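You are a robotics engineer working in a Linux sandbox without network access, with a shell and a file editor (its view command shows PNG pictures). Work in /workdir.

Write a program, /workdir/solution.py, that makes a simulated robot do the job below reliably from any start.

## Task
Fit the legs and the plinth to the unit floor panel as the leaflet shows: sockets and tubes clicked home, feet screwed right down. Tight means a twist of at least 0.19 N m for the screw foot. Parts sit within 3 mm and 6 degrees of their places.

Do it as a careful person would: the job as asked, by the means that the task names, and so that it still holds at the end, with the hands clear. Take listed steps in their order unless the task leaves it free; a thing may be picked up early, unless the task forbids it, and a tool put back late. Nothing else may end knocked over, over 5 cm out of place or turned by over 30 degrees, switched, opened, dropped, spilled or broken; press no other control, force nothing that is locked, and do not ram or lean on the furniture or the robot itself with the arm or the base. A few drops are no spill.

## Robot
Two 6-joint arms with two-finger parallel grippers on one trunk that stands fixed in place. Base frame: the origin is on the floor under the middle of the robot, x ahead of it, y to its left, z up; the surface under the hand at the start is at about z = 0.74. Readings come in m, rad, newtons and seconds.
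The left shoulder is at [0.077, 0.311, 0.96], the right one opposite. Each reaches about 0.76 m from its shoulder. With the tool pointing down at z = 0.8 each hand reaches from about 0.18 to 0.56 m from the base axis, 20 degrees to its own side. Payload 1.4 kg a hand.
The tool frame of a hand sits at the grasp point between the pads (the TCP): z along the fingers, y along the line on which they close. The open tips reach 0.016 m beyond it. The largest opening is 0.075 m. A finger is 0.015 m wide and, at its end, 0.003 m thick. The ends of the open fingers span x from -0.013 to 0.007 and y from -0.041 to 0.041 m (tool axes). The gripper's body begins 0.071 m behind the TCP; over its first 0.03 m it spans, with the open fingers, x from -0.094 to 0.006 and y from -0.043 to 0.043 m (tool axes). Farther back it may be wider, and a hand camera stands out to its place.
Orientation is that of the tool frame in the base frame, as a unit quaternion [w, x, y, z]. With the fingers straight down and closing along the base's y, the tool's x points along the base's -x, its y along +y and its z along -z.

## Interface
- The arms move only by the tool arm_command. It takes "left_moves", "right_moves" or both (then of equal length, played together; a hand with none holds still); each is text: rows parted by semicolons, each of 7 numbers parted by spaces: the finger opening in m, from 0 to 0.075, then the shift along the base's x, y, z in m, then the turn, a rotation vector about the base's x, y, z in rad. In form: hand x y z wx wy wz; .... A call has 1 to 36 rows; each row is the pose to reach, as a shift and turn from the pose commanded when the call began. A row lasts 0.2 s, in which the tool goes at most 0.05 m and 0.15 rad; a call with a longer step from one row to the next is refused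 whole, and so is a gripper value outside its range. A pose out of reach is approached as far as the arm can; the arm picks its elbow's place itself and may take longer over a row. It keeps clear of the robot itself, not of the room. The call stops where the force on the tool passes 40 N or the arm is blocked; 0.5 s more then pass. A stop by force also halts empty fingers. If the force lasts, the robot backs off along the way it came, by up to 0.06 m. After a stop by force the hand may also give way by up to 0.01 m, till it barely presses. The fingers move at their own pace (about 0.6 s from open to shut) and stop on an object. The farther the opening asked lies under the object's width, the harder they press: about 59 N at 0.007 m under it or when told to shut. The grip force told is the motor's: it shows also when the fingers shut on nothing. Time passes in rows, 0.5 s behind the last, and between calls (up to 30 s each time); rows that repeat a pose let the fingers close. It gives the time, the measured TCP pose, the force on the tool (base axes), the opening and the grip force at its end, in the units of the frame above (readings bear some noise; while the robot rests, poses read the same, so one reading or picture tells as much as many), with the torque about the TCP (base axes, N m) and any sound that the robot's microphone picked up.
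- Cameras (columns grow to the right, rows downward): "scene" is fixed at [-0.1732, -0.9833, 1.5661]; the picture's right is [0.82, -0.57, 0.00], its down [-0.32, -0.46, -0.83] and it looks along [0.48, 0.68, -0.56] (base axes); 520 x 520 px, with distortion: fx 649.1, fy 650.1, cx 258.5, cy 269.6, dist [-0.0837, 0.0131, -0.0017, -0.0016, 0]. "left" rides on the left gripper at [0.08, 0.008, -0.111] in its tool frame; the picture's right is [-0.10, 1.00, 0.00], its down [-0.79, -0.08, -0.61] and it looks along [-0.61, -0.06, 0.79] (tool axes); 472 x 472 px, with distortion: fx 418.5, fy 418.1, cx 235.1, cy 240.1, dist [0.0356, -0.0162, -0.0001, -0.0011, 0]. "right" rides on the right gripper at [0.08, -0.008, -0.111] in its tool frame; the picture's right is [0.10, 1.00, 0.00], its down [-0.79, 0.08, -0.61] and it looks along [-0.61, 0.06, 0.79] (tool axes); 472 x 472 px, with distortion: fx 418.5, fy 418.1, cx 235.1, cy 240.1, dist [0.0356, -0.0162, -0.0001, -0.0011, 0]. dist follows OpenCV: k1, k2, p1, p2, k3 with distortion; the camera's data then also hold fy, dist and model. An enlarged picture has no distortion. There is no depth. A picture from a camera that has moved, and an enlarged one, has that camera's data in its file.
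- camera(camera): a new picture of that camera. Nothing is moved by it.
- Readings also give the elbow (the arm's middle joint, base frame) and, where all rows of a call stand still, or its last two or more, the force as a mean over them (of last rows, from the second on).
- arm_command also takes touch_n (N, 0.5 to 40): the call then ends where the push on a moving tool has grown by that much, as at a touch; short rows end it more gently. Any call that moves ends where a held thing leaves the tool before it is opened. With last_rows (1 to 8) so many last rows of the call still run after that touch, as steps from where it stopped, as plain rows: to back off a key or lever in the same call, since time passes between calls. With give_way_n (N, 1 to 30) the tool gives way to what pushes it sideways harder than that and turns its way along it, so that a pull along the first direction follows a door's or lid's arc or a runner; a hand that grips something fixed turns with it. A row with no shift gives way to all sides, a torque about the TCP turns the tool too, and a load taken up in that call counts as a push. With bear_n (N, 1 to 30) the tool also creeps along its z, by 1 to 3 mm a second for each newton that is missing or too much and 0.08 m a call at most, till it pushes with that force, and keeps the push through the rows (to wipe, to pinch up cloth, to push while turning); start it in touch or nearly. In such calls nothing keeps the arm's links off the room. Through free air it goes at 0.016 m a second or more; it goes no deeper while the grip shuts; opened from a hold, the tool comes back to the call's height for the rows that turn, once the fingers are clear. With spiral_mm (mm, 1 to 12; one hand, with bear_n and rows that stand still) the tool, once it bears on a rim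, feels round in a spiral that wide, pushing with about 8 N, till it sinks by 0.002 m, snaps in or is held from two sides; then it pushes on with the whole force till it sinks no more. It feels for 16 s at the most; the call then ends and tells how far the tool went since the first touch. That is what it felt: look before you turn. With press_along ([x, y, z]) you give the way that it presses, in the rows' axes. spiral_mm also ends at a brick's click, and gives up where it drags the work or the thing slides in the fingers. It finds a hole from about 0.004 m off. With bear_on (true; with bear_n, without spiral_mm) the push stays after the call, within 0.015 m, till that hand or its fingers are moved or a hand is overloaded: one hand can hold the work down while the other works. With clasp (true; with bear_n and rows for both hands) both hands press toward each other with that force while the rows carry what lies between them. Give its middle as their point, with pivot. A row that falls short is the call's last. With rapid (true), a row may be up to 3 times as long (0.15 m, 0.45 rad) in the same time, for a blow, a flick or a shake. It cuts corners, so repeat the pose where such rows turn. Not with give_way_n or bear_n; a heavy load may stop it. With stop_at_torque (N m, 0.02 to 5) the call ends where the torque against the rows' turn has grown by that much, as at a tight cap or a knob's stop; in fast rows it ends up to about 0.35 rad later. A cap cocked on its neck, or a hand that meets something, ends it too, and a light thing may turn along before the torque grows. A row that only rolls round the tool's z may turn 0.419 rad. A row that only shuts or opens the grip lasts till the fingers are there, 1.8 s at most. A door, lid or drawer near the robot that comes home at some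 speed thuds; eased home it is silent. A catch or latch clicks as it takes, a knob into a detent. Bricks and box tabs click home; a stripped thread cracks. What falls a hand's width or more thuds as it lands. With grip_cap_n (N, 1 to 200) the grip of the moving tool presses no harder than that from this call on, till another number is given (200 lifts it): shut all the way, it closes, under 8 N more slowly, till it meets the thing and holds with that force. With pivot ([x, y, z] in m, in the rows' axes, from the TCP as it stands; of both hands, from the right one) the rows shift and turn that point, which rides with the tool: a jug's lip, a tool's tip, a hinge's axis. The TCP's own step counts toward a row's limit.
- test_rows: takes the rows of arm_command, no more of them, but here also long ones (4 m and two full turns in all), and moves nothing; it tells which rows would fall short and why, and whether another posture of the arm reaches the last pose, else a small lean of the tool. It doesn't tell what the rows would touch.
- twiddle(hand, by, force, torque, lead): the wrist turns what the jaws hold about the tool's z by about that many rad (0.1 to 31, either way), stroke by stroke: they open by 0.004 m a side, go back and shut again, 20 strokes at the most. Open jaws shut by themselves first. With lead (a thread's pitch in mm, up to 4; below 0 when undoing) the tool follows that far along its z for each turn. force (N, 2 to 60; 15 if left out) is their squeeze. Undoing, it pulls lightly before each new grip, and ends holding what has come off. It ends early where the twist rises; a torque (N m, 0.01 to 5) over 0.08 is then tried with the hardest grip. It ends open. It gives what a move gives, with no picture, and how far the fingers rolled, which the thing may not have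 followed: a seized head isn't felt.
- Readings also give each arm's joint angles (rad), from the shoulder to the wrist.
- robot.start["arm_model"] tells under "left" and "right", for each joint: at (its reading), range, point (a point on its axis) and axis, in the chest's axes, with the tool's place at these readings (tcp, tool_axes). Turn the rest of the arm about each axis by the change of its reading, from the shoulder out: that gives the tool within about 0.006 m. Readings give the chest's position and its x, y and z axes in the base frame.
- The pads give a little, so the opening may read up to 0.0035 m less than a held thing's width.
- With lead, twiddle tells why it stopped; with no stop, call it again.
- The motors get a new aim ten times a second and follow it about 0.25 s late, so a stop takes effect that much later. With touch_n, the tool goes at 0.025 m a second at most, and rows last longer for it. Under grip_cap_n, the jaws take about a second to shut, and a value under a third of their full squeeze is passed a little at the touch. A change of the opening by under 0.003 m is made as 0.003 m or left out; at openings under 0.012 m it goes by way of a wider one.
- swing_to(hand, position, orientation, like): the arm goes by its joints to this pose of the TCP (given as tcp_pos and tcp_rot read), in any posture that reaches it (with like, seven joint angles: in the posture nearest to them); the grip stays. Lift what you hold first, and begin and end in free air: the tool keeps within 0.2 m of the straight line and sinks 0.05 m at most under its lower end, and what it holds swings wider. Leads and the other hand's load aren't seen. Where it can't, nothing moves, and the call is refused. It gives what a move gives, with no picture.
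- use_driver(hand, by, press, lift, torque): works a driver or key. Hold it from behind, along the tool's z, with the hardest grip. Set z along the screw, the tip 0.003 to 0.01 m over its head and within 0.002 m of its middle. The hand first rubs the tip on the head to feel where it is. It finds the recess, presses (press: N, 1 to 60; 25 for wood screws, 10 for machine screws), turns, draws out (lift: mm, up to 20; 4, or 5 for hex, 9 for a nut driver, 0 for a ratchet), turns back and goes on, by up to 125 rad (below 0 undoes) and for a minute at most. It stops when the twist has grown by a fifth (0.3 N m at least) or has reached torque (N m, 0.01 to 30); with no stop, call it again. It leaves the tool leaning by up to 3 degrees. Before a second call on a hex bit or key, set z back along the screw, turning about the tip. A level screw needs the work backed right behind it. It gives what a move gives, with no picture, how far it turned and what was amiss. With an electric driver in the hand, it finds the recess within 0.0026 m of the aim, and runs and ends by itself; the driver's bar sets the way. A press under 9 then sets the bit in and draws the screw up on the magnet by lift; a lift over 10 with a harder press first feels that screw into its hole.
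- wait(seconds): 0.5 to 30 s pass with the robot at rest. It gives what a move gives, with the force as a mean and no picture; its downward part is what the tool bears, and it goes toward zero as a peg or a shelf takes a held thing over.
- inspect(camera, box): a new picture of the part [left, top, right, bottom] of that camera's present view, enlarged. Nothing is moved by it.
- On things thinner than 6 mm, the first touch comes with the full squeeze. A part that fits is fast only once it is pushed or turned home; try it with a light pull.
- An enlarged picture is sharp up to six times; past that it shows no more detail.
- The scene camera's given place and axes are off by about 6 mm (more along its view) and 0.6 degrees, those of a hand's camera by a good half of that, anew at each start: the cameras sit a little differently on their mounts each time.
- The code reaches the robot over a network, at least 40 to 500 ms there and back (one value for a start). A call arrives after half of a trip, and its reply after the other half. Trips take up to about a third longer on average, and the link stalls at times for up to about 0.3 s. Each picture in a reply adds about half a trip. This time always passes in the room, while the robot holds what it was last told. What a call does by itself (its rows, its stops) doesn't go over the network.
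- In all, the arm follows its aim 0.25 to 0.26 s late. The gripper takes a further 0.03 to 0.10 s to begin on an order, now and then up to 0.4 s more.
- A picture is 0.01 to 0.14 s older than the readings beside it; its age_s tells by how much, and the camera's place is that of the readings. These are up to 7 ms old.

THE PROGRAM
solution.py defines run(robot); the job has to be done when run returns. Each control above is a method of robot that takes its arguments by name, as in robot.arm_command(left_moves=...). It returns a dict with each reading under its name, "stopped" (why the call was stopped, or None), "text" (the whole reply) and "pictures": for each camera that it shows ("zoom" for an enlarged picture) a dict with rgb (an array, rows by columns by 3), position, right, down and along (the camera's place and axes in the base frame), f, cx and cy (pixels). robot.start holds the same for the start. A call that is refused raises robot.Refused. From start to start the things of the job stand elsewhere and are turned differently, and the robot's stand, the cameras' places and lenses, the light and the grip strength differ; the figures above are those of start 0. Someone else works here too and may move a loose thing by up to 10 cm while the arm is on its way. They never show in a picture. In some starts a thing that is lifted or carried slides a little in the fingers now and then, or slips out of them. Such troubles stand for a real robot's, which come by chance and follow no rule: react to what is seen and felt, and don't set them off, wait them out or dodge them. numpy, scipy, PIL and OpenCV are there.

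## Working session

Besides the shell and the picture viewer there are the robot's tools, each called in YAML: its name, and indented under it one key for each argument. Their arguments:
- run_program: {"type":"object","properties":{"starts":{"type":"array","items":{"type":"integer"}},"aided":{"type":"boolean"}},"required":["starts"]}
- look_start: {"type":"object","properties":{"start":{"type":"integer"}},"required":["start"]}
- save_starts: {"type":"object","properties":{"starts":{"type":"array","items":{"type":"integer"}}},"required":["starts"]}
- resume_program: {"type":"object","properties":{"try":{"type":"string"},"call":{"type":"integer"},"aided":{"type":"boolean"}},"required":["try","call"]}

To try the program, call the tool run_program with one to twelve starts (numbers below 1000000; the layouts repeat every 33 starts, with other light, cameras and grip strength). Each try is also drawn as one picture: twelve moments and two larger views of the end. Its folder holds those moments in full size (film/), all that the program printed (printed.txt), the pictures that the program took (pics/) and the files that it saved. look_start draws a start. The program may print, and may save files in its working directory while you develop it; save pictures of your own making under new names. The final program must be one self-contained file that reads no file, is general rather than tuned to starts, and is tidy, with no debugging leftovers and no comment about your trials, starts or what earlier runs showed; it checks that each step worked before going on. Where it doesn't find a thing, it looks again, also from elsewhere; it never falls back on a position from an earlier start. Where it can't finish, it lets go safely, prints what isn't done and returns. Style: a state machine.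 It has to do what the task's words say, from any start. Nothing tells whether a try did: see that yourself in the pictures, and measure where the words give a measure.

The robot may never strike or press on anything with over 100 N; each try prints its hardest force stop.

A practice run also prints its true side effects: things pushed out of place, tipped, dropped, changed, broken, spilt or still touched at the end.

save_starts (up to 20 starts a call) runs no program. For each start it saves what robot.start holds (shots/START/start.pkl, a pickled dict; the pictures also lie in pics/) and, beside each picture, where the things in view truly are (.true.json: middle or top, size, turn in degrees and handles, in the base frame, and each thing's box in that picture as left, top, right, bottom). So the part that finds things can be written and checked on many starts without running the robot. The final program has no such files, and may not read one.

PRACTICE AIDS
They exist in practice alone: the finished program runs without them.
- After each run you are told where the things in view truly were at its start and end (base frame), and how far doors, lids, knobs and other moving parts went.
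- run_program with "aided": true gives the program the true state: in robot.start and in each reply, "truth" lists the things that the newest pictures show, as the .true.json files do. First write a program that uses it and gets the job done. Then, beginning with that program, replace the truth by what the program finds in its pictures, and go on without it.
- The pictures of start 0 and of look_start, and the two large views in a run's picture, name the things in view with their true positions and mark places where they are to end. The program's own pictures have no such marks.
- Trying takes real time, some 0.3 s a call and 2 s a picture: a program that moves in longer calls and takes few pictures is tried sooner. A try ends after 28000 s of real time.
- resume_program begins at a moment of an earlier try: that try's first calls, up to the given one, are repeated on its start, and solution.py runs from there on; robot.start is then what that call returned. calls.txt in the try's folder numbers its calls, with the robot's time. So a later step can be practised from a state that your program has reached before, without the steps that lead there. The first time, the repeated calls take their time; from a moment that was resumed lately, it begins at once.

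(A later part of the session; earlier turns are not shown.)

```bash
cd /workdir; cat src/65_cal* src/70_handling* src/75_screw*
```

```text
# ---------------------------------------------------------------- calibration on the panel

def varied(postures, count):
    """So many of the postures, as unlike each other as can be."""
    scaled = postures / (postures.std(0) + 1e-6)
    chosen = [int(np.argmin(norm(scaled - scaled.mean(0))))]
    while len(chosen) < min(count, len(postures)):
        chosen.append(int(np.argmax(norm(scaled[:, None] - scaled[chosen]).min(1))))
    return postures[chosen]


def sight_panel(view, panel, reaches):
    """The panel's pose as one view shows it."""
    return Fit([view], PANEL, panel, [0.015] * 3 + [0.05] * 3, reaches, pivot=origin(view.pose))


def rough_panel(view, panel):
    """The panel's pose in a view whose camera may point several degrees amiss."""
    light, warmth = view.tones(view.rgb[::4, ::4])
    evidence = np.clip((warmth - 0.22) * 8, -1, 1) * (light > 0.35) * (view.hidden()[::4, ::4] == 0)
    best = (-np.inf, panel)
    for roll in np.array([-5, 0, 5]) * DEG:
        rolled = twisted(panel, np.r_[0, 0, 0, roll * axis_of(view.pose, "z")], origin(view.pose))
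        stencil = view.silhouette([Thing(PANEL, rolled)])[::4, ::4].astype(np.float32)
        scores = cv2.matchTemplate(np.pad(evidence, 18).astype(np.float32), stencil, cv2.TM_CCORR)
        down, right = (np.array(np.unravel_index(np.argmax(scores), scores.shape)) - 18) * 4 / view.focal
        turn = right * axis_of(view.pose, "y") - down * axis_of(view.pose, "x")
        best = max(best, (scores.max(), twisted(rolled, np.r_[0, 0, 0, turn], origin(view.pose))), key=lambda b: b[0])
    return best[1]


def adjust(arms, sightings, panel):
    """Sets the arms' offsets, sag and camera mounts so that all sightings agree on one panel, and returns its pose."""
    spread = np.concatenate([[0.03] * 2 + [0.1]] + [np.r_[np.array([2, 2, 2, 2, 2, 2.5]) * DEG, [0.004] * 3,
                             [0.3 * DEG] * 3, np.array([0.03, 0.15, 0.3, 0.6]) * DEG]] * len(arms))
    usual_flex = np.array([0.05, 0.05, 1.0, 0.7]) * DEG
    noise = np.diag([0.001] * 3 + [0.003] * 3) ** 2
    batches = []
    for arm in arms:
        own = [(view, fit) for view, fit in sightings if view.arm is arm]
        whiten = [np.linalg.cholesky(np.linalg.inv(np.linalg.inv(fit.information + np.eye(6)) + noise)).T for _, fit in own]
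        batches.append((np.array([view.read for view, _ in own]), np.array([view.lag for view, _ in own]),
                        np.array([inverse(fit.pose) @ view.pose for view, fit in own]), np.array(whiten)))

    def apply(values):
        values = values * spread
        for arm, own in zip(arms, values[3:].reshape(len(arms), -1)):
            arm.offset, arm.flex[1:5] = own[:6], usual_flex + own[12:]
            arm.mount = twisted(arm.given_mount, own[6:12], origin(arm.given_mount))
        return twisted(panel, np.r_[values[:2], 0, 0, 0, values[2]], origin(panel))

    def misfits(values):
        pose = apply(values)
        return [np.einsum("kij,kj->ki", whiten, between(pose @ seen, arm.forward(arm.true(read, lag)) @ arm.mount))
                for arm, (read, lag, seen, whiten) in zip(arms, batches)]

    values, trust = np.zeros(len(spread)), np.ones(len(sightings))
    for _ in range(4):
        values = least_squares(lambda v: np.r_[(np.vstack(misfits(v)) * trust[:, None]).ravel(), v], values, max_nfev=4).x
        errors = norm(np.vstack(misfits(values)))
        trust = 1 / np.hypot(1, errors / max(4.0, np.median(errors)))**2
    return apply(values), errors


def calibrate(arms, views, panel):
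    """Calibrates the arms on views of the panel. Returns its pose and the views that agree with it."""
    sightings = []
    for view in views:
        rough = rough_panel(view, panel)
        sightings.append([sight_panel(view, rough @ spin("z", turn), (24, 16, 10, 8, 5, 3, 2)) for turn in (0, np.pi)])
    way = int(np.argmax(np.sum([[fit.matched for fit in pair] for pair in sightings], 0)))
    panel, fits = panel @ spin("z", way * np.pi), [pair[way] for pair in sightings]
    for _ in range(2):
        good = [(view, fit) for view, fit in zip(views, fits) if fit.matched > 60 and fit.share > 0.45]
        if min(sum(view.arm is arm for view, _ in good) for arm in arms) < 5:
            raise Setback("the panel was seen too seldom")
        panel, errors = adjust(arms, good, panel)
        for view in views:
            view.aim()
        fits = [sight_panel(view, panel, (10, 6, 3, 2)) for view in views]
    return panel, errors
# ---------------------------------------------------------------- taking, leaving and seating a part

def relocate(rig, view, part, least=0.5):
    """Takes the part's pose from a close view."""
    others = in_front(rig.obstacles(part), view, part.middle)
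    fit = best_fit(view, part.kind, part.pose, freedom(part, 0.004), others)
    say("  relocate", part.kind.name, (between(part.pose, fit.pose) * 1e3).round(0), fit.matched, round(fit.share, 2))  # dev
    keep("relocate", view, [Thing(part.kind, fit.pose)])  # dev
    if fit.share < least:
        raise Setback(f"the {part.kind.name} is not where it was", part.middle)
    part.pose = fit.pose


def sight_load(rig, arm):
    """Takes a picture, and from it how the load sits in the fingers."""
    view, load = rig.look(arm), arm.load
    others = [thing for thing in rig.things if thing.kind.tone == load.kind.tone]
    start = view.tool @ load.pose
    fit = best_fit(view, load.kind, start, [0.002] * 3 + [0.02] * 3, others, origin(view.tool))
    say("  in hand", (between(start, fit.pose) * 1e3).round(1), fit.matched, round(fit.share, 2))  # dev
    keep("hand", view, [Thing(load.kind, fit.pose)])  # dev
    if fit.share > 0.3:
        load.pose = inverse(view.tool) @ fit.pose
    return view


def take(rig, move):
    """Picks the part up. Returns False, with the part left alone, if a close look shows a tube to lie the other way."""
    arm, part = move.arm, move.part
    arm.opening = move.opening
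    rig.travel(arm, arm.solve(way_out(part.pose @ move.grip, LIFT)[1])[0])
    view = rig.look(arm)
    relocate(rig, view, part)
    if part.kind is TUBE and tell_ends(part, [view], rig.obstacles(part)):
        return False
    tool = part.pose @ move.grip
    rig.slide(arm, way_out(tool, LIFT)[0], tool)
    rig.settle(arm, tool, 0.002)
    arm.push = np.zeros(6)
    rig.set_jaws({arm: 0.0})
    say("  shut", round(arm.width, 4), (between(arm.tool, tool) * 1e3).round(1), arm.force)  # dev
    if not move.width - 0.005 < arm.width < move.width + 0.004:
        let_go(rig, arm, move.opening, LIFT)
        raise Setback(f"the {part.kind.name} was missed", part.middle)
    held = inverse(arm.tool) @ tool @ inverse(move.hold)
    held[1, 3] = inverse(move.hold)[1, 3]
    rig.things.remove(part)
    arm.load, arm.held_width, part.pose = part, arm.width, held
    risen, out = way_out(arm.tool, LIFT + 0.005)
    rig.slide(arm, risen, hold=0)
    arm.push = None
    rig.slide(arm, out)
    sight_load(rig, arm)
    return True


def let_go(rig, arm, opening, rise):
    """Opens the fingers and draws the hand clear."""
    arm.load = None
    rig.set_jaws({arm: opening})
    arm.push = None
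    rig.slide(arm, *way_out(arm.tool, rise))


def best_tool(rig, arm, pose, rise, fussy):
    """The easiest tool pose that puts the load at the pose, or at any turn of it about its axis if it is round."""
    tools = pose @ YAWS[:1 if arm.load.kind is CLIP else None] @ inverse(arm.load.pose)
    costs = effort(arm, tools, rise, rig.things, opening_for(arm.held_width), fussy)
    if costs.min() == np.inf:
        raise Setback(f"the {arm.load.kind.name} sits badly in the fingers")
    return tools[np.argmin(costs)]


def set_down(rig, arm, rest):
    """Leaves the load at a pose in which it rests."""
    tool, part = best_tool(rig, arm, rest, LIFT, 1.0), arm.load
    rest = tool @ part.pose
    rig.travel(arm, arm.solve(way_out(tool, LIFT)[1])[0])
    sight_load(rig, arm)
    tool = rest @ inverse(part.pose)
    rig.slide(arm, moved(tool, LIFT * UP), moved(tool, 0.008 * UP), hold=0)
    arm.push = np.zeros(6)
    rig.slide(arm, moved(tool, -0.003 * UP), step=0.004)
    say("  down", (between(tool, arm.tool) * 1e3).round(1), arm.force)  # dev
    part.pose = moved(rest, (origin(arm.tool @ part.pose) - origin(rest)) * (1, 1, 0))
    rig.things.append(part)
    let_go(rig, arm, opening_for(arm.held_width), LIFT)


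def put_aside(rig, arm):
    """Leaves the load wherever and however that is easiest."""
    kind = arm.load.kind
    rests = np.array(rests_at(kind, free_spots(rig.arms, rig.panel.pose, rig.things), kind.rests)).reshape(-1, 1, 4, 4)
    costs = effort(arm, rests @ YAWS @ inverse(arm.load.pose), LIFT, rig.things, opening_for(arm.held_width))
    if not np.isfinite(costs).any():
        raise Setback(f"no place for the {kind.name}")
    set_down(rig, arm, (rests @ YAWS).reshape(-1, 4, 4)[np.argmin(costs)])


class Search:
    """Where a hole may be, given where it is expected (centre) and the places at which a pin did not go in."""

    def __init__(self, spread=0.0022, capture=0.0016):
        self.places = np.stack(np.meshgrid(*[np.arange(-22, 23) * 0.0005] * 2, indexing="ij"), -1)
        self.spared = np.ones(self.places.shape[:2])
        self.spread, self.capture = spread, capture
        self.centre = self.drift = self.wish = np.zeros(2)

    def aim(self):
        """Where to send the pin next, allowing for how it has strayed so far."""
        odds = self.spared * (np.exp(-0.5 * (norm(self.places - self.centre) / self.spread) ** 2) + 0.01)
        self.wish = self.places.reshape(-1, 2)[np.argmax(cv2.GaussianBlur(odds, (0, 0), 3))]
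        return self.wish - self.drift

    def missed(self, at):
        self.spared *= 1 - 0.9 * np.exp(-(norm(self.places - at) / self.capture) ** 4)
        self.drift = self.drift + 0.3 * (at - self.wish)


def sight_seat(rig, arm, hole):
    """Looks at the load and at what it is to go into. Returns the seat as this camera sees it."""
    kind = arm.load.kind
    view = sight_load(rig, arm)
    load = Thing(kind, view.tool @ arm.load.pose)
    fit = best_fit(view, PANEL, rig.panel.pose, [0.003, 0.003, 0.001, 0.001, 0.001, 0.008], [load] + rig.fitted(),
                   origin(rig.seat(SOCKET, hole)))
    say("  panel", (between(rig.panel.pose, fit.pose) * 1e3).round(1), fit.matched, round(fit.share, 2), (fit.doubt[:3] * 1e3).round(1))  # dev
    keep("panel", view, [Thing(PANEL, fit.pose)])  # dev
    seen = fit.share > 0.45 and fit.matched > 20
    if seen:
        rig.place_panel(fit.pose)
    seat = rig.seat(kind, hole)
    if kind is not SOCKET:
        base = rig.fitted(SOCKET if kind is TUBE else TUBE, hole)[0]
        fit = best_fit(view, base.kind, base.pose, [0.003, 0.003, 0.0007, 0.002, 0.002, 0],
                       [load] + [thing for thing in rig.fitted() if thing.seat[1] != hole])
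        say("  base", (between(base.pose, fit.pose) * 1e3).round(1), fit.matched, round(fit.share, 2), (fit.doubt[:3] * 1e3).round(1))  # dev
        keep("base", view, [Thing(base.kind, fit.pose)])  # dev
        if fit.share > 0.3:
            mouth = shift(z=0.1 * (kind is not TUBE))
            seat, seen = moved(seat, origin(fit.pose @ mouth) - origin(base.pose @ mouth)), True
    if not seen:
        raise Setback("the panel is not where it was")
    return seat


def approach(rig, arm, hole):
    """Brings the load to where its camera sees the seat. Returns the tool pose with the load home."""
    kind, rise = arm.load.kind, SEATS[arm.load.kind][1] + HOVER
    seat = rig.seat(kind, hole)
    tool = best_tool(rig, arm, seat, rise, FUSSY)
    turn = inverse(seat) @ tool @ arm.load.pose
    mouth = place(moved(seat, SEATS[kind][1] * UP) @ YAWS[::3], np.array([[0.009 if kind is SOCKET else 0.02, 0, 0]]))[:, 0]
    toward = axis_of(tool, "x") * (1, 1, 0) / norm(axis_of(tool, "x")[:2])
    options = []
    for back, up in itertools.product((0, 0.02, 0.04, 0.06), (0.012, 0.03)):
        hover = moved(tool, (rise + up) * UP + back * toward)
        joints, room = arm.solve(hover)
        if room > 0.02 and clearance(arm, joints, rig.things, load=arm.load) > 0.008:
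            shown = rig.latest[arm.name].would_show(hover @ arm.mount, mouth, [Thing(kind, hover @ arm.load.pose)])
            options.append((shown.mean() - 5 * (back + up), hover))
    hover = max(options, key=lambda option: option[0])[1] if options else way_out(tool, rise)[1]
    say("  approach tilt", round(lean_of(tool @ spin("x", np.pi)) / DEG), (origin(hover) - origin(tool)).round(3))  # dev
    rig.travel(arm, arm.solve(hover)[0])
    return sight_seat(rig, arm, hole) @ turn @ inverse(arm.load.pose)


def feel_in(rig, arm, tool):
    """Dabs the load on the rim until it sinks in. Returns the tool pose with the load home.

    A rim that is felt higher than it was seen lies nearer along the camera's line of sight. A load that sinks only a
    little has slid down the rim toward the hole.
    """
    depth, search, rims = SEATS[arm.load.kind][1], Search(), [-0.002]
    mouth = origin(tool @ arm.load.pose) + depth * UP
    sight = origin(arm.tool @ arm.mount) - mouth
    rig.slide(arm, moved(tool, (depth + HOVER + 0.01) * UP))
    for _ in range(12):
        aim = search.aim()
        rig.slide(arm, moved(tool, np.append(aim, depth + HOVER + max(*rims, 0))), step=0.01)
        arm.push = np.zeros(6)
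        for reach in (0.007, 0.01, 0.012):
            rig.slide(arm, moved(tool, np.append(aim, depth + max(rims) - reach)), step=0.004)
            miss = origin(arm.tool @ arm.load.pose) - mouth
            say("  peck", (search.wish * 1e3).round(1), (miss[:2] * 1e3).round(1), "sunk", round(-miss[2] * 1e3, 1), arm.force)  # dev
            if miss[2] < max(rims) - 0.0045:
                return moved(tool, miss * (1, 1, 0))
            if miss[2] > max(rims) - 0.0015:
                break
            aim = miss[:2] + 0.0012 * (miss[:2] - aim) / (norm(miss[:2] - aim) + 0.0005)
        if miss[2] > max(rims) - 0.0015:
            rims.append(miss[2])
            search.centre = np.clip(np.median(rims[1:]), -0.005, 0.005) * sight[:2] / sight[2]
            search.missed(miss[:2])
        else:
            search.centre = aim
        rig.slide(arm, moved(tool, np.append(miss[:2], depth + HOVER + max(*rims, 0))), step=0.005)
        arm.push = None
    raise Setback(f"the {arm.load.kind.name} did not go in")


def press(rig, arm, tool, force):
    """Pushes the load straight down."""
    arm.push = np.r_[-force * UP, np.cross(origin(tool @ arm.load.pose) - origin(tool), -force * UP)]
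    rig.move({arm: arm.solve(tool)[0]})
    say("  press", force, ((origin(arm.tool @ arm.load.pose) - origin(tool @ arm.load.pose)) * 1e3).round(1), "lean", round(lean_of(arm.tool @ arm.load.pose) / DEG, 1), arm.force)  # dev


def insert(rig, arm, hole):
    """Brings the load to its seat and lets go of it there; a foot is left standing on its thread."""
    part, clicks = arm.load, rig.clicks
    kind, depth = part.kind, SEATS[part.kind][1]
    tool = feel_in(rig, arm, approach(rig, arm, hole))
    short = THREAD_LENGTH * (kind is FOOT)
    if kind in (CLIP, FOOT):
        rig.slide(arm, moved(tool, (short - 0.003) * UP), step=0.008)
        say("  lowered", (between(tool, arm.tool) * 1e3).round(1), arm.force)  # dev
        seated = arm.tool[2, 3] < tool[2, 3] + short + 0.004
    else:
        rig.slide(arm, tool, step=0.005)
        for force in (10, 16, 21, 25, 29, 33):
            if rig.clicks == clicks:
                press(rig, arm, tool, force)
        press(rig, arm, tool, 0)
        seated = rig.clicks > clicks
    if not seated:
        rig.slide(arm, moved(tool, (depth + HOVER) * UP), step=0.008)
        raise Setback(f"the {kind.name} did not go home")
    seat = rig.seat(kind, hole)
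    part.pose = moved(seat @ spin("z", heading(inverse(seat) @ arm.tool @ part.pose)), short * UP)
    part.seat, part.home = (kind, hole), kind is not FOOT
    rig.things.append(part)
    let_go(rig, arm, opening_for(arm.held_width), LIFT if kind is FOOT else depth + HOVER)
    verdict(rig, arm, part)  # dev
# ---------------------------------------------------------------- screwing a foot down

TIGHT = 0.19
WRIST_FRICTION = 0.17


def plan_strokes(rig, foot):
    """The arm, the grip and the number of steps of YAWS by which it can turn the foot clockwise from there."""
    grips, widths, _ = GRIPS[FOOT]
    styles = np.flatnonzero((widths > 0.05) & (lean_of(grips[0] @ spin("x", np.pi)) < 46 * DEG))
    able = Station(rig.arms, foot, rig.obstacles(foot)).taking[..., styles] < 2.0
    runs = np.cumprod([np.roll(able, k, 1) for k in range(20)], 0).sum(0) - 1
    merit = np.log(np.maximum(runs, 0.01)) - 2 * lean_of(grips[0, styles] @ spin("x", np.pi)) ** 2
    hand, turn, style = np.unravel_index(np.argmax(merit), merit.shape)
    if runs[hand, turn, style] < 1:
        raise Setback("the foot cannot be reached for turning")
    return rig.arms[hand], grips[turn, styles[style]], runs[hand, turn, style] * 10 * DEG


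def swivel(rig, arm, foot, grip, start, end, pace, **options):
    """Takes the hand round the foot's axis. Returns the angle reached, and whether the twist stopped it."""
    angles = np.linspace(start, end, int(abs(end - start) / pace) + 2)[1:]
    reply = rig.move({arm: arm.solve(foot.pose @ spin("z", angles) @ grip)[0]}, **options)
    if "crack" in reply["text"]:
        print("a thread cracked")
    reached = end + wrapped(heading(inverse(foot.pose) @ arm.tool @ inverse(grip)) - end)
    return reached, bool(reply["stopped"])


def try_twist(rig, arm, foot, grip, start):
    """Leans on the foot by small turns, for as long as it offers resistance. Returns the angle reached."""
    angle = start
    for ahead in np.arange(2, 20, 1.5):
        angle = swivel(rig, arm, foot, grip, angle, start - ahead * DEG, 2 * DEG)[0]
        foot.home = arm.torque[2] > WRIST_FRICTION + 1.5 * TIGHT
        say("  check", arm.torque, round(-angle / DEG, 1), foot.home)  # dev
        if foot.home or ahead > 3 and arm.torque[2] < WRIST_FRICTION + 0.02:
            break
    return angle


def turn_on(rig, arm, foot, grip, stroke):
    """One stroke with the foot held, slow toward the end of the thread. Returns the angle reached."""
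    free, angle = 2 * np.pi * (THREAD_LENGTH / THREAD_PITCH - 0.12) - foot.turned, 0.0
    while angle > 10 * DEG - stroke and not foot.home:
        fast = free + angle > 10 * DEG
        end, pace, limit = (min(stroke, free), 7 * DEG, 0.5) if fast else (min(stroke, 12 * DEG - angle), 2.5 * DEG, 0.25)
        before, (angle, stopped) = angle, swivel(rig, arm, foot, grip, angle, -end, pace, stop_at_torque=limit)
        say("  stroke", round(-angle / DEG), "of", round(foot.turned / DEG), stopped, arm.torque, ((origin(arm.tool @ inverse(grip)) - origin(foot.pose)) * 1e3).round(1))  # dev
        if stopped or arm.torque[2] > WRIST_FRICTION + 0.05:
            angle = try_twist(rig, arm, foot, grip, angle)
        if angle > before - DEG:
            break
    return angle


def screw_down(rig, foot):
    """Turns the foot stroke by stroke until it resists with more than the twist asked for. Returns the arm used."""
    arm, grip, stroke = plan_strokes(rig, foot)
    say("  strokes", arm.name, round(stroke / DEG), "tilt", round(lean_of(grip @ spin("x", np.pi)) / DEG))  # dev
    arm.opening = OPEN
    rig.travel(arm, arm.solve(way_out(foot.pose @ grip, LIFT)[1])[0])
    view, tube = rig.look(arm), rig.fitted(TUBE, foot.seat[1])[0]
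    fit = best_fit(view, FOOT, foot.pose, [0.003, 0.003, 0.0007, 0.002, 0.002, 0],
                   [thing for thing in rig.obstacles(foot, tube) if thing.kind.tone == "black"])
    say("  foot", (between(foot.pose, fit.pose) * 1e3).round(1), fit.matched, round(fit.share, 2))  # dev
    keep("foot", view, [Thing(FOOT, fit.pose)])  # dev
    if fit.share < 0.4:
        rig.things.remove(foot)
        raise Setback("the foot is not in its tube", tube.middle)
    rig.place_panel(moved(rig.panel.pose, (origin(fit.pose) - origin(foot.pose)) * (1, 1, 0)))
    rig.slide(arm, way_out(foot.pose @ grip, LIFT)[0], foot.pose @ grip)
    while not foot.home:
        rig.settle(arm, foot.pose @ grip, 0.0025)
        arm.push = np.zeros(6)
        rig.set_jaws({arm: 0.0})
        if abs(arm.width - 0.0535) > 0.004 or foot.turned > 4 * np.pi * THREAD_LENGTH / THREAD_PITCH:
            let_go(rig, arm, OPEN, LIFT)
            raise Setback("the foot does not screw down")
        arm.push = np.r_[-3 * UP, np.cross(origin(foot.pose) - origin(arm.tool), -3 * UP)]
        angle = turn_on(rig, arm, foot, grip, stroke - 6 * DEG)
        foot.turned -= angle
        left = max(THREAD_LENGTH - THREAD_PITCH * foot.turned / (2 * np.pi), 0) * (not foot.home)
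        foot.pose[2, 3] = rig.seat(*foot.seat)[2, 3] + left
        rig.set_jaws({arm: OPEN})
        arm.push = None
        if not foot.home:
            swivel(rig, arm, foot, grip, angle, 0.0, 7 * DEG)
    rig.slide(arm, *way_out(arm.tool, LIFT))
    return arm
```

```bash
cd /workdir; cat src/80_plinth* src/90_job*
```

```text
# ---------------------------------------------------------------- hanging the plinth

PINS = np.array([(-0.105, -0.0095, 0.0263), (0.105, -0.0095, 0.0263)])
PIN_DEPTH = 0.0137
PLINTH_WEIGHT = 3.5
PLINTH_SKIN = np.column_stack(grid(np.linspace(-0.15, 0.15, 31), (0, 0.016), (0.003, 0.03, 0.06, 0.12)))
STAND = Kind("stand", None, [Piece((-72, 72), (-22, 54), (-5, 28))])
EYE = np.array([(0, 0.037, 0.016)])
LEG = Kind("leg", "black", SOCKET.pieces[1:] + [Drum(16, 40, 116), Drum(27.2, 115.3, 128.8, foot=(0.2, 0.2), crown=(7, 1.6))])


def grips_at_end(side):
    """Grips on one end of the plinth, with their widths and drawbacks. The hand may come askew, to reach farther."""
    heights, tilts, skews = grid([0.07, 0.08, 0.09, 0.105, 0.12], np.arange(40, 90, 4) * DEG, np.arange(0, 56, 5) * DEG)
    overlap = 0.022 - 0.013 * skews
    bite = (overlap + 0.016 * np.sin(skews)) / np.cos(skews)
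    poses = (shift(side * (0.15 - bite / 2), 0.008, heights) @ spin("z", np.pi / 2 + side * (np.pi / 2 - skews))
             @ shift(overlap / 2) @ pointing(0, tilts) @ shift(0.011, 0, -0.0165))
    return poses, 0.016 * np.cos(skews) + bite * np.sin(skews), 5 * skews ** 2


def grips_on_top(places=(0,), drawback=4):
    places, turns, tilts = grid(places, [0, np.pi], np.arange(-20, 61, 5) * DEG)
    poses = shift(places, 0.008, 0.104) @ pointing(turns, tilts) @ shift(*-PAD)
    return poses, np.full(len(tilts), 0.016), drawback + tilts ** 2


def plinth_room(poses, things):
    """How far the plinth keeps from the things at each pose."""
    skin = np.vstack([PLINTH_SKIN, BRACKETS.corners[::4]])
    return room_around(place(poses, skin), 0, [thing for thing in things if thing.kind is not PLINTH])


def plinth_way(start, end, things):
    """Poses that lead from over one pose of the plinth to over another, as low as the things allow."""
    for height in (TABLE + 0.055, TABLE + 0.17):
        first, last = (moved(pose, (height - pose[2, 3]) * UP) for pose in (start, end))
        way = np.concatenate([first[None], glide(first, last, 0.015)])
        if plinth_room(way, [thing for thing in things if thing.kind is FOOT]).min() > 0.003:
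            break
    return way


def plinth_rests(rig, plinth):
    """Poses in which the plinth can stand for a while: between the legs, or on the table a little nearer."""
    x, y, turns = grid((-0.03, 0.03), (-0.05, 0, 0.05), np.arange(-120, -59, 15) * DEG)
    between_legs = rig.panel.pose @ shift(x, y) @ spin("z", turns)
    x, y, turns = grid(np.linspace(-0.06, 0.06, 5), np.arange(-0.07, -0.005, 0.008), np.array([-5, 0, 5]) * DEG)
    nearer = shift(*origin(plinth.pose)[:2], TABLE) @ spin("z", heading(plinth.pose)) @ shift(x, y) @ spin("z", turns)
    rests = np.concatenate([between_legs, nearer])
    stand = [Thing(STAND, plinth.pose)] * bool(TABLE + 0.003 < plinth.pose[2, 3] < TABLE + 0.012)
    return rests[plinth_room(moved(rests, 0.005 * UP), rig.things + stand) > 0.007]


def sight_leg(rig, view, hole, leeway=0.0):
    """The foot of the leg at that hole as the view shows it, or None. Takes the turn of its clip if that shows."""
    base, clip = rig.seat(SOCKET, hole), rig.fitted(CLIP, hole)[0]
    others = [part for part in rig.fitted() if part.seat[1] != hole]
    leg = best_fit(view, LEG, base, [0.003, 0.003, leeway, 0, 0, 0], others + [clip])
    ring = leg.pose @ inverse(base) @ clip.pose
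    fits = [Fit([view], CLIP, ring @ spin("z", turn * DEG), [0.0003] * 3 + [0, 0, 0.05], (6, 4, 2, 2),
                rig.fitted(TUBE) + rig.fitted(FOOT), origin(ring)) for turn in (0, -8, 8, -16, 16, -24, 24)]
    turned = max(fits, key=lambda fit: fit.matched + 4 * (fit is fits[0]))
    say("  leg", hole, (between(base, leg.pose)[:3] * 1e3).round(1), leg.matched, round(leg.share, 2), "clip", round(heading(inverse(base) @ turned.pose) / DEG, 1), turned.matched, [fit.matched for fit in fits])  # dev
    keep(f"leg{hole}", view, [Thing(LEG, leg.pose), Thing(CLIP, turned.pose)])  # dev
    if leg.share < 0.35:
        raise Setback("the legs are not where they were")
    if turned.matched > 25:
        clip.pose = clip.pose @ spin("z", heading(inverse(ring) @ turned.pose))
    return leg.pose


def peer_at_clip(rig, hole):
    """A close picture of the clip at that hole, by the nearer free hand."""
    around = np.column_stack(grid((-0.012, 0.012), (0.03, 0.042), (0.005, 0.02, 0.035)))
    points = place(rig.seat(CLIP, hole), np.vstack([around, [(0, 0, 0.115), (0, -0.035, -0.02)]]))
    arm = min((arm for arm in rig.arms if not arm.load), key=lambda arm: norm(points[0] - arm.base))
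    return rig.peer(arm, points, (0.2, 0.3))


def pin_miss(rig, view, hole, plinth):
    """How far the pin at that hole is off its place, along the panel's axes, if the plinth stands on the panel."""
    seat = sight_leg(rig, view, hole) @ shift(*-HOLES[hole]) @ PLINTH_SEAT
    start = seat @ shift(*place(inverse(rig.seat(PLINTH, 0)), origin(plinth.pose)[None])[0] * (1, 1, 0))
    board = best_fit(view, PLINTH, start, [0.002, 0.002, 0, 0.006, 0.006, 0.006], rig.fitted(), place(start, PINS)[hole])
    miss = (place(inverse(seat) @ board.pose, PINS) - PINS)[hole]
    say("  pin", hole, view.arm.name, (miss * 1e3).round(1), (between(seat, board.pose)[3:] / DEG).round(1), board.matched, round(board.share, 2))  # dev
    keep(f"pin{hole}", view, [Thing(PLINTH, board.pose)])  # dev
    if board.share < 0.35:
        raise Setback("the plinth is not at its seat", plinth.middle)
    plinth.pose = rig.seat(PLINTH, 0) @ shift(*miss)
    return miss


def across_sight(view, point, by):
    """The part of a shift of the point that shows in the picture."""
    ray = (point - origin(view.pose)) / norm(point - origin(view.pose))
    return by - ray * (by @ ray)


class Carry:
    """The easiest way for one of the teams of hands to bring the plinth from one pose to another, and the doing of it."""

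    def __init__(self, rig, start, end, final=False, teams=None):
        self.rig, self.goal, self.final = rig, end, final
        things = [thing for thing in rig.things if thing.kind is not PLINTH]
        self.way = end[None] if teams else plinth_way(start, end @ shift(y=0.012 * final), things)
        right, left = rig.arms
        self.cost, self.grips, self.widths = np.inf, {}, {}
        for team in teams or ({right: grips_at_end(1), left: grips_at_end(-1)}, {right: grips_on_top()}, {left: grips_on_top()}):
            total, grips, widths = 0.0, {}, {}
            for arm, (poses, spans, costs) in team.items():
                for pose in (start, end) * bool(total < self.cost):
                    costs = costs + effort(arm, pose @ poses, 0.0, things + [Thing(PLINTH, pose)], spans + 0.014, 0)
                able = np.flatnonzero(total + costs < self.cost)
                joints, room = arm.solve(self.way[:, None] @ poses[able])
                gaps = clearance(arm, joints, things, spans[able])
                costs[able[(room.min(0) < 0.02) | (gaps.min(0) < 0.002)]] = np.inf
                total, grips[arm], widths[arm] = total + costs.min(), poses[np.argmin(costs)], spans[np.argmin(costs)]
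            if total < self.cost:
                self.cost, self.grips, self.widths = total, grips, widths

    @property
    def pose(self):
        """Where the hands have the plinth."""
        marks = 0.03 * np.vstack([np.eye(3), -np.eye(3)])
        own, now = (place(np.array(tools), marks).reshape(-1, 3)
                    for tools in (list(self.grips.values()), [arm.tool for arm in self.grips]))
        pose = shift(*now.mean(0))
        pose[:3, :3] = Rotation.align_vectors(now - now.mean(0), own - own.mean(0))[0].as_matrix()
        return pose @ shift(*-own.mean(0))

    def know(self, pose):
        self.plinth.pose = pose
        self.grips = {arm: inverse(pose) @ arm.tool for arm in self.grips}

    def go(self, *poses, step=0.012, bearing=PLINTH_WEIGHT):
        """Takes the plinth straight from pose to pose, bearing so much of its weight."""
        path = np.vstack([glide(start, end, step) for start, end in zip((self.pose,) + poses, poses)])
        for arm in self.grips:
            arm.push = np.r_[bearing / len(self.grips) * UP, 0, 0, 0]
        self.rig.move({arm: arm.solve(path @ grip)[0] for arm, grip in self.grips.items()})
        self.plinth.pose = self.pose

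    def grasp(self, plinth, squeeze):
        rig, self.plinth, tools = self.rig, plinth, {}
        for arm in rig.arms:
            rig.park(arm)
        for arm, grip in self.grips.items():
            arm.opening = self.widths[arm] + 0.022
            rig.travel(arm, arm.solve(way_out(plinth.pose @ grip, 0)[1])[0], alone=False)
            view, before = rig.look(arm), plinth.pose
            relocate(rig, view, plinth, 0.3)
            tools[arm] = plinth.pose @ grip
            tools[arm][:3, 3] = origin(before @ grip) + across_sight(view, origin(tools[arm]), between(before @ grip, tools[arm])[:3])
            plinth.pose = before
        for arm, tool in tools.items():
            rig.slide(arm, way_out(tool, 0)[1], tool, step=0.008)
            rig.settle(arm, tool, 0.002)
            arm.push = np.zeros(6)
        rig.set_jaws({arm: 0.0 for arm in tools}, grip_cap_n=squeeze)
        say("  shut", [(round(arm.width, 4), round(float(self.widths[arm]), 4), (between(tools[arm], arm.tool) * 1e3).round(0)) for arm in tools])  # dev
        if any(abs(arm.width - self.widths[arm] + 0.001) > 0.006 for arm in tools):
            self.let_go()
            raise Setback("the plinth was missed", plinth.middle)
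        self.know(plinth.pose)
        for arm in tools:
            arm.load, arm.held_width = Thing(PLINTH, inverse(self.grips[arm])), 0.016

    def take(self, plinth):
        self.grasp(plinth, 30 if len(self.grips) > 1 else 200)
        self.go(moved(plinth.pose, 0.025 * UP), step=0.006)
        self.go(*self.way[[0, -1]])
        say("  carried", [(round(arm.width, 4), arm.force) for arm in self.grips], (between(self.way[-1], self.pose) * 1e3).round(1))  # dev

    def let_go(self):
        for arm in self.grips:
            arm.load = None
        self.rig.set_jaws({arm: self.widths[arm] + 0.014 for arm in self.grips}, grip_cap_n=200)
        for arm in self.grips:
            arm.push = None
            self.rig.slide(arm, way_out(arm.tool, 0)[1], step=0.008)

    def look(self, hole):
        """A picture of the pin at that hole, and the plinth's pose in it."""
        rig, start = self.rig, self.pose
        view = rig.look(rig.arms[1 - hole]) if len(self.grips) > 1 else peer_at_clip(rig, hole)
        board = best_fit(view, PLINTH, start, [0.002] * 3 + [0.012] * 3, rig.fitted(), place(start, PINS)[hole])
        say("  board", hole, (between(start, board.pose) * 1e3).round(0), board.matched, round(board.share, 2))  # dev
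        keep(f"board{hole}", view, [Thing(PLINTH, board.pose)])  # dev
        if board.share < 0.25:
            raise Setback("the plinth has shifted in the fingers")
        return view, board.pose

    def set_down(self, rest):
        if len(self.grips) > 1:
            first, second = (self.look(hole)[1] for hole in (0, 1))
            self.know(twisted(first, between(first, second) / 2, origin(first)))
        self.go(moved(rest, 0.03 * UP), moved(rest, 0.008 * UP))
        self.go(moved(rest, -0.003 * UP), step=0.004, bearing=0)
        self.plinth.pose = moved(self.pose, (rest[2, 3] - self.pose[2, 3]) * UP)
        self.let_go()

    def sight(self):
        """Looks at both pins and legs. Returns the mouths of the eyes."""
        rig, pins, seen, misses = self.rig, place(self.pose, PINS), [], []
        for hole in (0, 1):
            view, board = self.look(hole)
            base = rig.seat(SOCKET, hole)
            leg = across_sight(view, origin(base) + 0.08 * UP, origin(sight_leg(rig, view, hole, 0.002)) - origin(base))
            pin = pins[hole] + across_sight(view, pins[hole], place(board, PINS)[hole] - pins[hole])
            seen.append(board)
            misses.append(place(rig.fitted(CLIP, hole)[0].pose, EYE)[0] + leg - pin)
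        self.know(twisted(seen[0], between(*seen) / 2, origin(seen[0])))
        return misses + place(self.pose, PINS)

    def over(self, points, offsets):
        """The upright pose that has the pins at the points, each off by so much along the panel's axes."""
        first, second = points + np.array(offsets) @ self.goal[:3, :3].T
        along = (second - first) / norm(second - first)
        return (shift(*(first + second) / 2) @ spin("z", np.arctan2(along[1], along[0])) @ spin("y", -np.arcsin(along[2]))
                @ shift(*-PINS.mean(0)))

    def hang(self):
        """Dabs each pin on its eye until it sinks in, then stands the plinth on the panel."""
        self.go(moved(self.goal @ shift(y=0.012), (PIN_DEPTH + HOVER + 0.003) * UP))
        eyes = self.sight()
        sunk, searches = np.zeros(2, bool), [Search(0.0018, 0.002) for _ in PINS]
        offsets, apart = np.zeros((2, 3)), (np.diff(eyes, axis=0) @ self.goal[:3, 0])[0] - norm(PINS[1] - PINS[0])
        for _ in range(16):
            lead = int(sunk[0])
            offsets[lead, :2] = searches[lead].aim()
            offsets[1 - lead, 0] = offsets[lead, 0] + apart * (2 * lead - 1)
            offsets[:, 2] = np.where(sunk, -0.008, 0.007)
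            self.go(self.over(eyes, offsets), step=0.006)
            offsets[:, 2] = -0.011
            self.go(self.over(eyes, offsets), step=0.004, bearing=PLINTH_WEIGHT / 2)
            misses = (place(self.pose, PINS) - eyes) @ self.goal[:3, :3]
            sunk = misses[:, 2] < -0.0055
            say("  peck", lead, (searches[lead].wish * 1e3).round(1), (misses * 1e3).round(1).tolist(), sunk, [arm.force for arm in self.grips])  # dev
            offsets[:, :2] = misses[:, :2]
            if sunk.all():
                offsets[:, 2] = -PIN_DEPTH - 0.003
                self.go(self.over(eyes, offsets), step=0.004, bearing=0)
                self.plinth.pose = self.goal
                return self.let_go()
            if not sunk[lead]:
                searches[lead].missed(misses[lead, :2])
            offsets[:, 2] = np.where(sunk, -0.008, 0.007)
            self.go(self.over(eyes, offsets), step=0.005)
        self.go(self.over(eyes, [(0, 0, HOVER)] * 2), step=0.005)
        raise Setback("the plinth's pins did not go in")


def look_at_plinth(rig, plinth):
    """Takes the plinth's pose from a wide view."""
    points = place(plinth.pose, np.column_stack(grid(np.linspace(-0.16, 0.16, 7), (-0.02,), (0.01, 0.06, 0.13))))
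    arm = min(rig.arms, key=lambda arm: norm(plinth.middle - 0.1 * axis_of(plinth.pose, "y") - arm.base))
    relocate(rig, rig.peer(arm, points, (0.3, 0.42)), plinth, 0.4)


def plan_carry(rig, plinth):
    """The first Carry toward the plinth's seat: straight there, or to a rest for a new grip."""
    seat = rig.seat(PLINTH, 0)
    direct = Carry(rig, plinth.pose, seat, True)
    ways = [(direct.cost, direct)]
    for rest in plinth_rests(rig, plinth) if direct.cost > 14 else ():
        first = Carry(rig, plinth.pose, rest)
        if first.cost < np.inf:
            ways.append((first.cost + Carry(rig, rest, seat, True).cost, first))
    cost, carry = min(ways, key=lambda way: way[0])
    if cost == np.inf:
        raise Setback("the plinth cannot be brought to its seat")
    return carry


def set_straight(rig, plinth):
    """Slides the hung plinth lengthwise with one hand, while the other watches a pin."""
    families = (grips_on_top((-0.05, 0, 0.05), 0), grips_at_end(1), grips_at_end(-1))
    carry = Carry(rig, plinth.pose, plinth.pose, teams=[{arm: grips} for arm in rig.arms for grips in families])
    if carry.cost == np.inf:
        raise Setback("the plinth cannot be reached")
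    (holder, grip), = carry.grips.items()
    say("  STRAIGHT", holder.name, origin(grip).round(2), round(lean_of(grip @ spin("x", np.pi)) / DEG), round(np.degrees(np.arcsin(abs(grip[0, 1])))))  # dev
    carry.grasp(plinth, 12)
    try:
        hole = int(np.argmax(norm(place(plinth.pose, PINS) - (origin(holder.tool) + holder.base) / 2)))
        view = peer_at_clip(rig, hole)
        for _ in range(8):
            aside = pin_miss(rig, view, hole, plinth)[0]
            if abs(aside) < 0.0008:
                break
            carry.go(carry.pose @ shift(-0.8 * aside), step=0.001, bearing=0)
            view = rig.look(view.arm)
    finally:
        carry.let_go()
# ---------------------------------------------------------------- the job

STEPS = [(kind, hole) for kind, count in ((SOCKET, 4), (TUBE, 4), (CLIP, 2), (FOOT, 4), (PLINTH, 1)) for hole in range(count)]


MOST_SETBACKS = 7


class Job:
    """A state machine: each state is a method that returns the name of the next."""

    def __init__(self, robot):
        self.rig = Rig(robot)
        self.state, self.step = "calibrate", STEPS[0]
        self.move = self.carry = self.doubtful = None
        self.views, self.setbacks = [], dict.fromkeys(STEPS, 0)

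    def advance(self):
        try:
            self.state = getattr(self, self.state)()
        except (Setback, self.rig.robot.Refused) as setback:
            print(f"{self.state}: {setback}")
            say("SETBACK", self.state, setback)  # dev
            if getattr(setback, "where", None) is not None:
                self.doubtful = setback.where
            self.setbacks[self.step] += 1
            self.state = "recover" if self.setbacks[self.step] < MOST_SETBACKS else "report" if self.state == "finish" else "finish"

    def undone(self):
        return [step for step in STEPS if not any(part.home for part in self.rig.fitted(*step))]

    def calibrate(self):
        rig, unseen = self.rig, [Thing(UNSEEN, shift()), Thing(UNSEEN_WALL, shift())]
        rig.things, self.views = rig.things[:1] + unseen, []
        for arm in rig.arms:
            arm.opening = 0.012
            views = rig.sweep(arm)
            rig.balance(arm.name, views)
            self.views += views
        table = Map(0.005, TABLE + 0.018)
        panel = moved(table.match(table.wood(self.views), PANEL.pieces[0].half[:2], np.arange(0, 180, 4) * DEG)[1], table.height * UP)
        points = origin(panel) + np.column_stack(grid((-0.03, 0.02), (-0.05, 0, 0.05), [0]))
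        for arm in rig.arms[::-1]:
            self.views += rig.tour(arm, varied(viewpoints(arm, points, (0.26, 0.42), rig.things, 3000, margin=0.012), 12))
        panel, errors = calibrate(rig.arms, self.views, panel)
        say("calibrated", origin(panel).round(3), round(heading(panel) / DEG), len(errors), np.percentile(errors, [50, 90]).round(1))  # dev
        rig.panel = Thing(PANEL, panel)
        rig.things = rig.obstacles(*unseen) + [rig.panel, Thing(ROOM, shift(*origin(rig.panel.pose)[:2], TABLE))]
        self.table = (origin(rig.panel.pose)[:2] + (0.07, 0), (0.27, 0.64))
        return "survey"

    def survey(self):
        rig, unseen = self.rig, Thing(UNSEEN, shift())
        area = self.table if self.doubtful is None else (self.doubtful[:2], (0.17, 0.17))
        spots = Map(0.04, TABLE + 0.018, area[0], np.array(area[1]) - 0.02).points.reshape(-1, 3)
        rig.things.append(unseen)
        try:
            views = self.views + rig.cover(spots, self.views, 4, rig.arms)
        finally:
            rig.things.remove(unseen)
        rig.things = [thing for thing in rig.things if thing.seat or thing.kind.tone in (None, "wood")
                      or np.any(np.abs(thing.middle[:2] - area[0]) > np.array(area[1]) - 0.04)]
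        if not any(thing.kind is HOLDER for thing in rig.things):
            rig.things += find_boards(views, area, rig.panel.pose)
        wanted = {kind: sum(step[0] is kind for step in STEPS) - sum(thing.kind is kind for thing in rig.things) for kind, _ in STEPS}
        found = find_things(views, area, rig.things, wanted)
        for tube in (thing for thing in found if thing.kind is TUBE):
            tell_ends(tube, views, [thing for thing in found if thing is not tube])
        say("survey", len(views), sum(wanted.values()) - len(found), "missing", [(thing.kind.name, round(lean_of(thing.pose) / DEG)) for thing in found])  # dev
        if KEEP and sum(wanted.values()) > len(found): dump((views, area, rig.things, wanted, found), f"survey_{SPY.n:04d}.pkl")  # dev
        rig.things += found
        self.views, self.doubtful = [], None
        return "choose"

    def choose(self):
        rig = self.rig
        if not self.undone():
            return "finish"
        self.step = kind, hole = self.undone()[0]
        if rig.fitted(kind, hole):
            return "screw"
        if not rig.loose(kind):
            raise Setback(f"no {kind.name} is in sight")
        if kind is PLINTH:
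            return "take_plinth"
        self.move = plan_move(rig.arms, rig.loose(kind), rig.seat(kind, hole), rig.panel.pose, rig.things)
        say("MOVE", kind.name, hole, self.move.arm.name, self.move.part.middle.round(2), round(lean_of(self.move.part.pose) / DEG), "tilt", round(lean_of(self.move.part.pose @ self.move.grip @ spin("x", np.pi)) / DEG), "final" if self.move.final else ("rest", origin(self.move.goal).round(2), round(lean_of(self.move.goal) / DEG)), round(self.move.cost, 1))  # dev
        return "take"

    def take(self):
        if not take(self.rig, self.move):
            return "choose"
        return "insert" if self.move.final else "set_down"

    def set_down(self):
        set_down(self.rig, self.move.arm, self.move.goal)
        return "choose"

    def insert(self):
        insert(self.rig, self.move.arm, self.step[1])
        return "choose"

    def screw(self):
        arm = screw_down(self.rig, self.rig.fitted(*self.step)[0])
        self.rig.find_panel([arm])
        verdict(self.rig, arm, self.rig.fitted(*self.step)[0])  # dev
        return "choose"

    def take_plinth(self):
        plinth = self.rig.loose(PLINTH)[0]
        for hole in (0, 1):
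            sight_leg(self.rig, peer_at_clip(self.rig, hole), hole)
        look_at_plinth(self.rig, plinth)
        self.carry = plan_carry(self.rig, plinth)
        say("CARRY", [f"{a.name} h{g[2,3]:.3f} t{lean_of(g@spin('x',np.pi))/DEG:.0f} m{np.degrees(np.arcsin(abs(g[0,1]))):.0f}" for a, g in self.carry.grips.items()], self.carry.final, round(self.carry.cost, 1))  # dev
        self.carry.take(plinth)
        if self.carry.final:
            return "hang_plinth"
        self.carry.set_down(self.carry.goal)
        return "choose"

    def hang_plinth(self):
        self.carry.hang()
        return "check_plinth"

    def check_plinth(self):
        rig, plinth = self.rig, self.carry.plinth
        for turn in range(5):
            misses = np.array([pin_miss(rig, peer_at_clip(rig, hole), hole, plinth) for hole in (0, 1)])
            eyes = np.array([place(inverse(rig.seat(*clip.seat)) @ clip.pose, EYE)[0] - EYE[0] for clip in rig.fitted(CLIP)])
            verdict(rig, rig.arms[0], Thing(PLINTH, rig.seat(*self.step)))  # dev
            if norm(misses - eyes).max() > 0.005 or np.abs(misses[:, 1:]).max() > 0.004:
                raise Setback("the plinth's pins are not in the eyes", plinth.middle)
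            if abs(misses[:, 0].mean()) < 0.0013 + 0.0002 * turn:
                plinth.seat, plinth.home = self.step, True
                return "choose"
            set_straight(rig, plinth)
        raise Setback("the plinth stays off its seat", plinth.middle)

    def recover(self):
        rig = self.rig
        if not rig.panel:
            return "calibrate"
        holders = [arm for arm in rig.arms if arm.load]
        again = self.setbacks[self.step] % 3 > 0
        if holders and holders[0].load.kind is PLINTH:
            if again and self.carry.final and len(holders) == len(self.carry.grips):
                return "hang_plinth"
            self.empty_hands()
            return "recover"
        for arm in rig.arms:
            rig.back_off(arm)
        rig.find_panel([arm for arm in rig.arms if not arm.load])
        if holders and again and self.move.final:
            return "insert"
        self.empty_hands()
        return "choose" if holders else "survey"

    def empty_hands(self):
        for arm in self.rig.arms:
            if arm.load and arm.load.kind is PLINTH:
                self.carry.set_down(self.rig.seat(PLINTH, 0) @ shift(0.02, 0.003) if self.carry.final else self.carry.goal)
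            elif arm.load:
                put_aside(self.rig, arm)

    def finish(self):
        self.empty_hands()
        for arm in self.rig.arms:
            self.rig.back_off(arm)
        for arm in self.rig.arms:
            self.rig.park(arm)
        return "report"

    def report(self):
        names = [f"{kind.name} {hole + 1}" for kind, hole in self.undone()]
        print("not done: " + ", ".join(names) if names else "legs and plinth are fitted")
        say("END", names[:1], sum(self.setbacks.values()), "setbacks")  # dev
        return "done"


def run(robot):
    job = Job(robot)
    while job.state != "done":
        job.advance()
```

```bash
cd /workdir; cat dev/harness.py dev/build.sh dev/lib.py; ls runs | tail -15; ls runs/031_start6 | head -30; du -sh runs; df -h . | tail -1
```

```text
# ================================================================ DEV HARNESS
import pickle, time, os, sys, traceback
np.set_printoptions(precision=4, suppress=True, linewidth=170)
class Spy:
    def __init__(s, robot):
        s.r = robot; s.start = robot.start; s.Refused = robot.Refused; s.log = []; s.truth = robot.start.get('truth'); s.clock = robot.start.get('clock', 0); s.n0 = 0; s.pics = 0
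    def __getattr__(s, name):
        if name.startswith('__'): raise AttributeError(name)
        def call(**kw):
            r = getattr(s.r, name)(**kw)
            d = {k: v for k, v in r.items() if k != 'pictures'}
            s.log.append((name, kw, d)); s.clock = r.get('clock', s.clock); s.reply = r
            if r.get('truth'): s.truth = r['truth']
            if r.get('stopped') or 'out of reach' in r['text'] or 'heard' in r['text']:
                say('  !', name, r.get('stopped'), '|', ' '.join(l for l in r['text'].split('\n') if not l.startswith(('left_', 'right_', 'chest', 'clock', 'left joints', 'right joints')))[:300])
            return r
        return call
    @property
    def n(s): return s.n0 + len(s.log)
SPY = None
def say(*a):
    if SPY is None: return print(*a)
    line = f'[{SPY.n} {SPY.clock:.0f}s] ' + ' '.join(f'{x:.4f}' if isinstance(x, (float, np.floating)) else str(x) for x in a)
    with open('trace.txt', 'a') as f: f.write(line + '\n')
class Pk(pickle.Pickler):
    def persistent_id(s, o):
        if isinstance(o, Spy): return ('spy',)
        if isinstance(o, np.ndarray) and o.dtype == np.uint8 and o.size > 1e5:
            import hashlib; h = hashlib.md5(o.tobytes()).hexdigest(); f = f'/workdir/cache/{h}.png'
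            if not os.path.exists(f): cv2.imwrite(f, o)
            return ('im', f)
        if isinstance(o, type) and o.__name__ in globals() and globals()[o.__name__] is o: return ('g', o.__name__)
        if isinstance(o, Kind):
            for k, v in globals().items():
                if v is o: return ('g', k)
class Un(pickle.Unpickler):
    def persistent_load(s, p): return SPY if p[0] == 'spy' else cv2.imread(p[1], -1) if p[0] == 'im' else globals().get(p[1], Drum)
def dump(o, name):
    with open(name, 'wb') as f: Pk(f).dump(o)
def undump(name):
    with open(name, 'rb') as f: return Un(f).load()
def dev_run(robot, body):
    global SPY
    SPY = Spy(robot); t = time.process_time()
    try: body(SPY)
    except Exception: say(traceback.format_exc()); print(traceback.format_exc()[-600:])
    finally:
        pickle.dump(SPY.log, open('log.pkl', 'wb')); say('cpu', time.process_time() - t)
def true_things(truth, name): return [t for t in truth if name in t['name']]
HOLDER_ = HOLDER
def things_from_truth(truth, panel):
    tp = true_things(truth, 'panel')[0]
    M = panel @ inverse(shift(*tp['centre'][:2], 0.758) @ spin('z', tp['yaw'] * DEG)); out = []
    for t in truth:
        kind = {'leg socket': SOCKET, 'leg tube': TUBE, 'screw foot': FOOT, 'plinth clip': CLIP, 'short navy plinth': PLINTH, 'leg parts holder': HOLDER_}.get(t['name'])
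        if kind is None: continue
        T = M @ shift(*t['centre']) @ spin('z', t['yaw'] * DEG) @ spin('y', t['tilt'] * DEG) @ shift(*-kind.middle)
        out.append(Thing(kind, T))
    return out

KEEP = False
def keep(name, view, things):
    if SPY is not None and KEEP: dump((view, things), f'v_{SPY.n:04d}_{name}.pkl')
def verdict(rig, arm, part):
    if not SPY.truth: return
    rig.look(arm); tp = true_things(SPY.truth, 'panel')
    if tp: SPY.tp = tp[0]
    tp = getattr(SPY, 'tp', None)
    if tp is None: return
    P = shift(*tp['centre'][:2], 0.758) @ spin('z', tp['yaw'] * DEG); want = place(inverse(rig.panel.pose), part.middle[None])[0]
    c = [(norm(place(inverse(P), np.array([t['centre']]))[0] - want), t) for t in SPY.truth if part.kind.name in t['name']]
    if c:
        t = min(c, key=lambda a: a[0])[1]; say('  TRUE', t['name'], ((place(inverse(P), np.array([t['centre']]))[0] - want) * 1e3).round(1), 'yaw', round(t['yaw'] - tp['yaw']), 'tilt', t['tilt'], 'panel', tp['centre'][:2], tp['yaw'])
def job_body(robot):
    if CK:
        mine = os.path.basename(os.getcwd()).split('_')[1]
        job, robot.n0 = undump('/workdir/runs/' + [c for c in CK.split() if mine + '/' in c][0])
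        job.setbacks = dict.fromkeys(STEPS, 0); job.__dict__.setdefault('carry', None); job.rig.__dict__.setdefault('clicks', 0)
        for t in job.rig.things: t.__dict__.setdefault('vote', 1.0)
    else: job = Job(robot)
    job_loop(job, robot)
def job_loop(job, robot):
    while job.state != 'done':
        if job.state in ('choose', 'survey', 'recover', 'hang_plinth', 'check_plinth'): dump((job, robot.n), f'ck_{robot.n:04d}_{job.state}.pkl')
        if eval(STOP): break
        job.advance()
def run(robot): dev_run(robot, job_body)
#!/bin/bash
# usage: build.sh final | build.sh [experiment.py ...]   (env CK=checkpoint, STOP=python expr)
cd /workdir
if [ "$1" = final ]; then python3 - <<'P'
import glob
t='\n\n'.join(open(f).read() for f in sorted(glob.glob('src/*.py')))
open('solution.py','w').write(''.join(l for l in t.splitlines(True) if not l.rstrip().endswith('# dev')))
P
else (for f in src/*.py; do cat $f; echo; done; cat dev/harness.py; echo "CK='$CK'; STOP='''${STOP:-False}'''; KEEP=${KEEP:-True}"; for f in "$@"; do cat dev/$f; done) > solution.py; fi
python3 -m py_compile solution.py
import glob
for _f in sorted(glob.glob('/workdir/src/*.py'))+['/workdir/dev/harness.py']: exec(compile(open(_f).read(),_f,'exec'))
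def overlay(view,things,scale=1.0,colour=(0,255,0),hand=False,im=None):
    if im is None: im=cv2.resize(view.rgb[:,:,::-1],None,fx=scale,fy=scale,interpolation=cv2.INTER_CUBIC).copy()
    for t in things:
        if t.kind.tone is None or (t.middle-origin(view.pose))@axis_of(view.pose,'z')<.03: continue
        X,n,_=view.outline(t.kind,t.pose)
        if len(X):
            for u in (view.project(place(t.pose,X))+.5)*scale-.5:
                if np.abs(u).max()<5000: cv2.circle(im,tuple(np.round(u*4).astype(int).tolist()),3,colour,-1,cv2.LINE_AA,2)
    if hand:
        for c in cv2.findContours(view.hidden(margin=0),cv2.RETR_LIST,cv2.CHAIN_APPROX_SIMPLE)[0]: cv2.polylines(im,[((c+.5)*scale).astype(np.int32)],True,(0,0,255),1)
    return im
def sheet(ims,cols=4,out='/tmp/a.png'):
    h,w=ims[0].shape[:2]; ims=[cv2.resize(i,(w,h),interpolation=cv2.INTER_AREA) for i in ims]; ims+=[np.zeros_like(ims[0])]*(-len(ims)%cols)
    cv2.imwrite(out,np.vstack([np.hstack(ims[i:i+cols]) for i in range(0,len(ims),cols)]))
025_start0
026_start0
027_start0
029_start0
030_start0
031_start1
031_start11
031_start12
031_start15
031_start19
031_start29
031_start31
031_start4
031_start6
031_start7
calls.txt
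ck_0075_survey.pkl
ck_0116_choose.pkl
ck_0144_choose.pkl
ck_0166_choose.pkl
ck_0191_choose.pkl
ck_0230_choose.pkl
ck_0253_choose.pkl
ck_0268_choose.pkl
ck_0293_choose.pkl
ck_0307_choose.pkl
ck_0330_choose.pkl
ck_0347_choose.pkl
ck_0370_choose.pkl
ck_0390_choose.pkl
ck_0408_choose.pkl
ck_0431_choose.pkl
ck_0498_choose.pkl
ck_0519_choose.pkl
ck_0584_choose.pkl
ck_0602_recover.pkl
ck_0629_choose.pkl
ck_0676_choose.pkl
ck_0698_choose.pkl
ck_0751_choose.pkl
ck_0775_hang_plinth.pkl
ck_0784_check_plinth.pkl
ck_0841_choose.pkl
film
film.png
1.7G	runs
/dev/vda        252G  4.1G   78G   5% /
```

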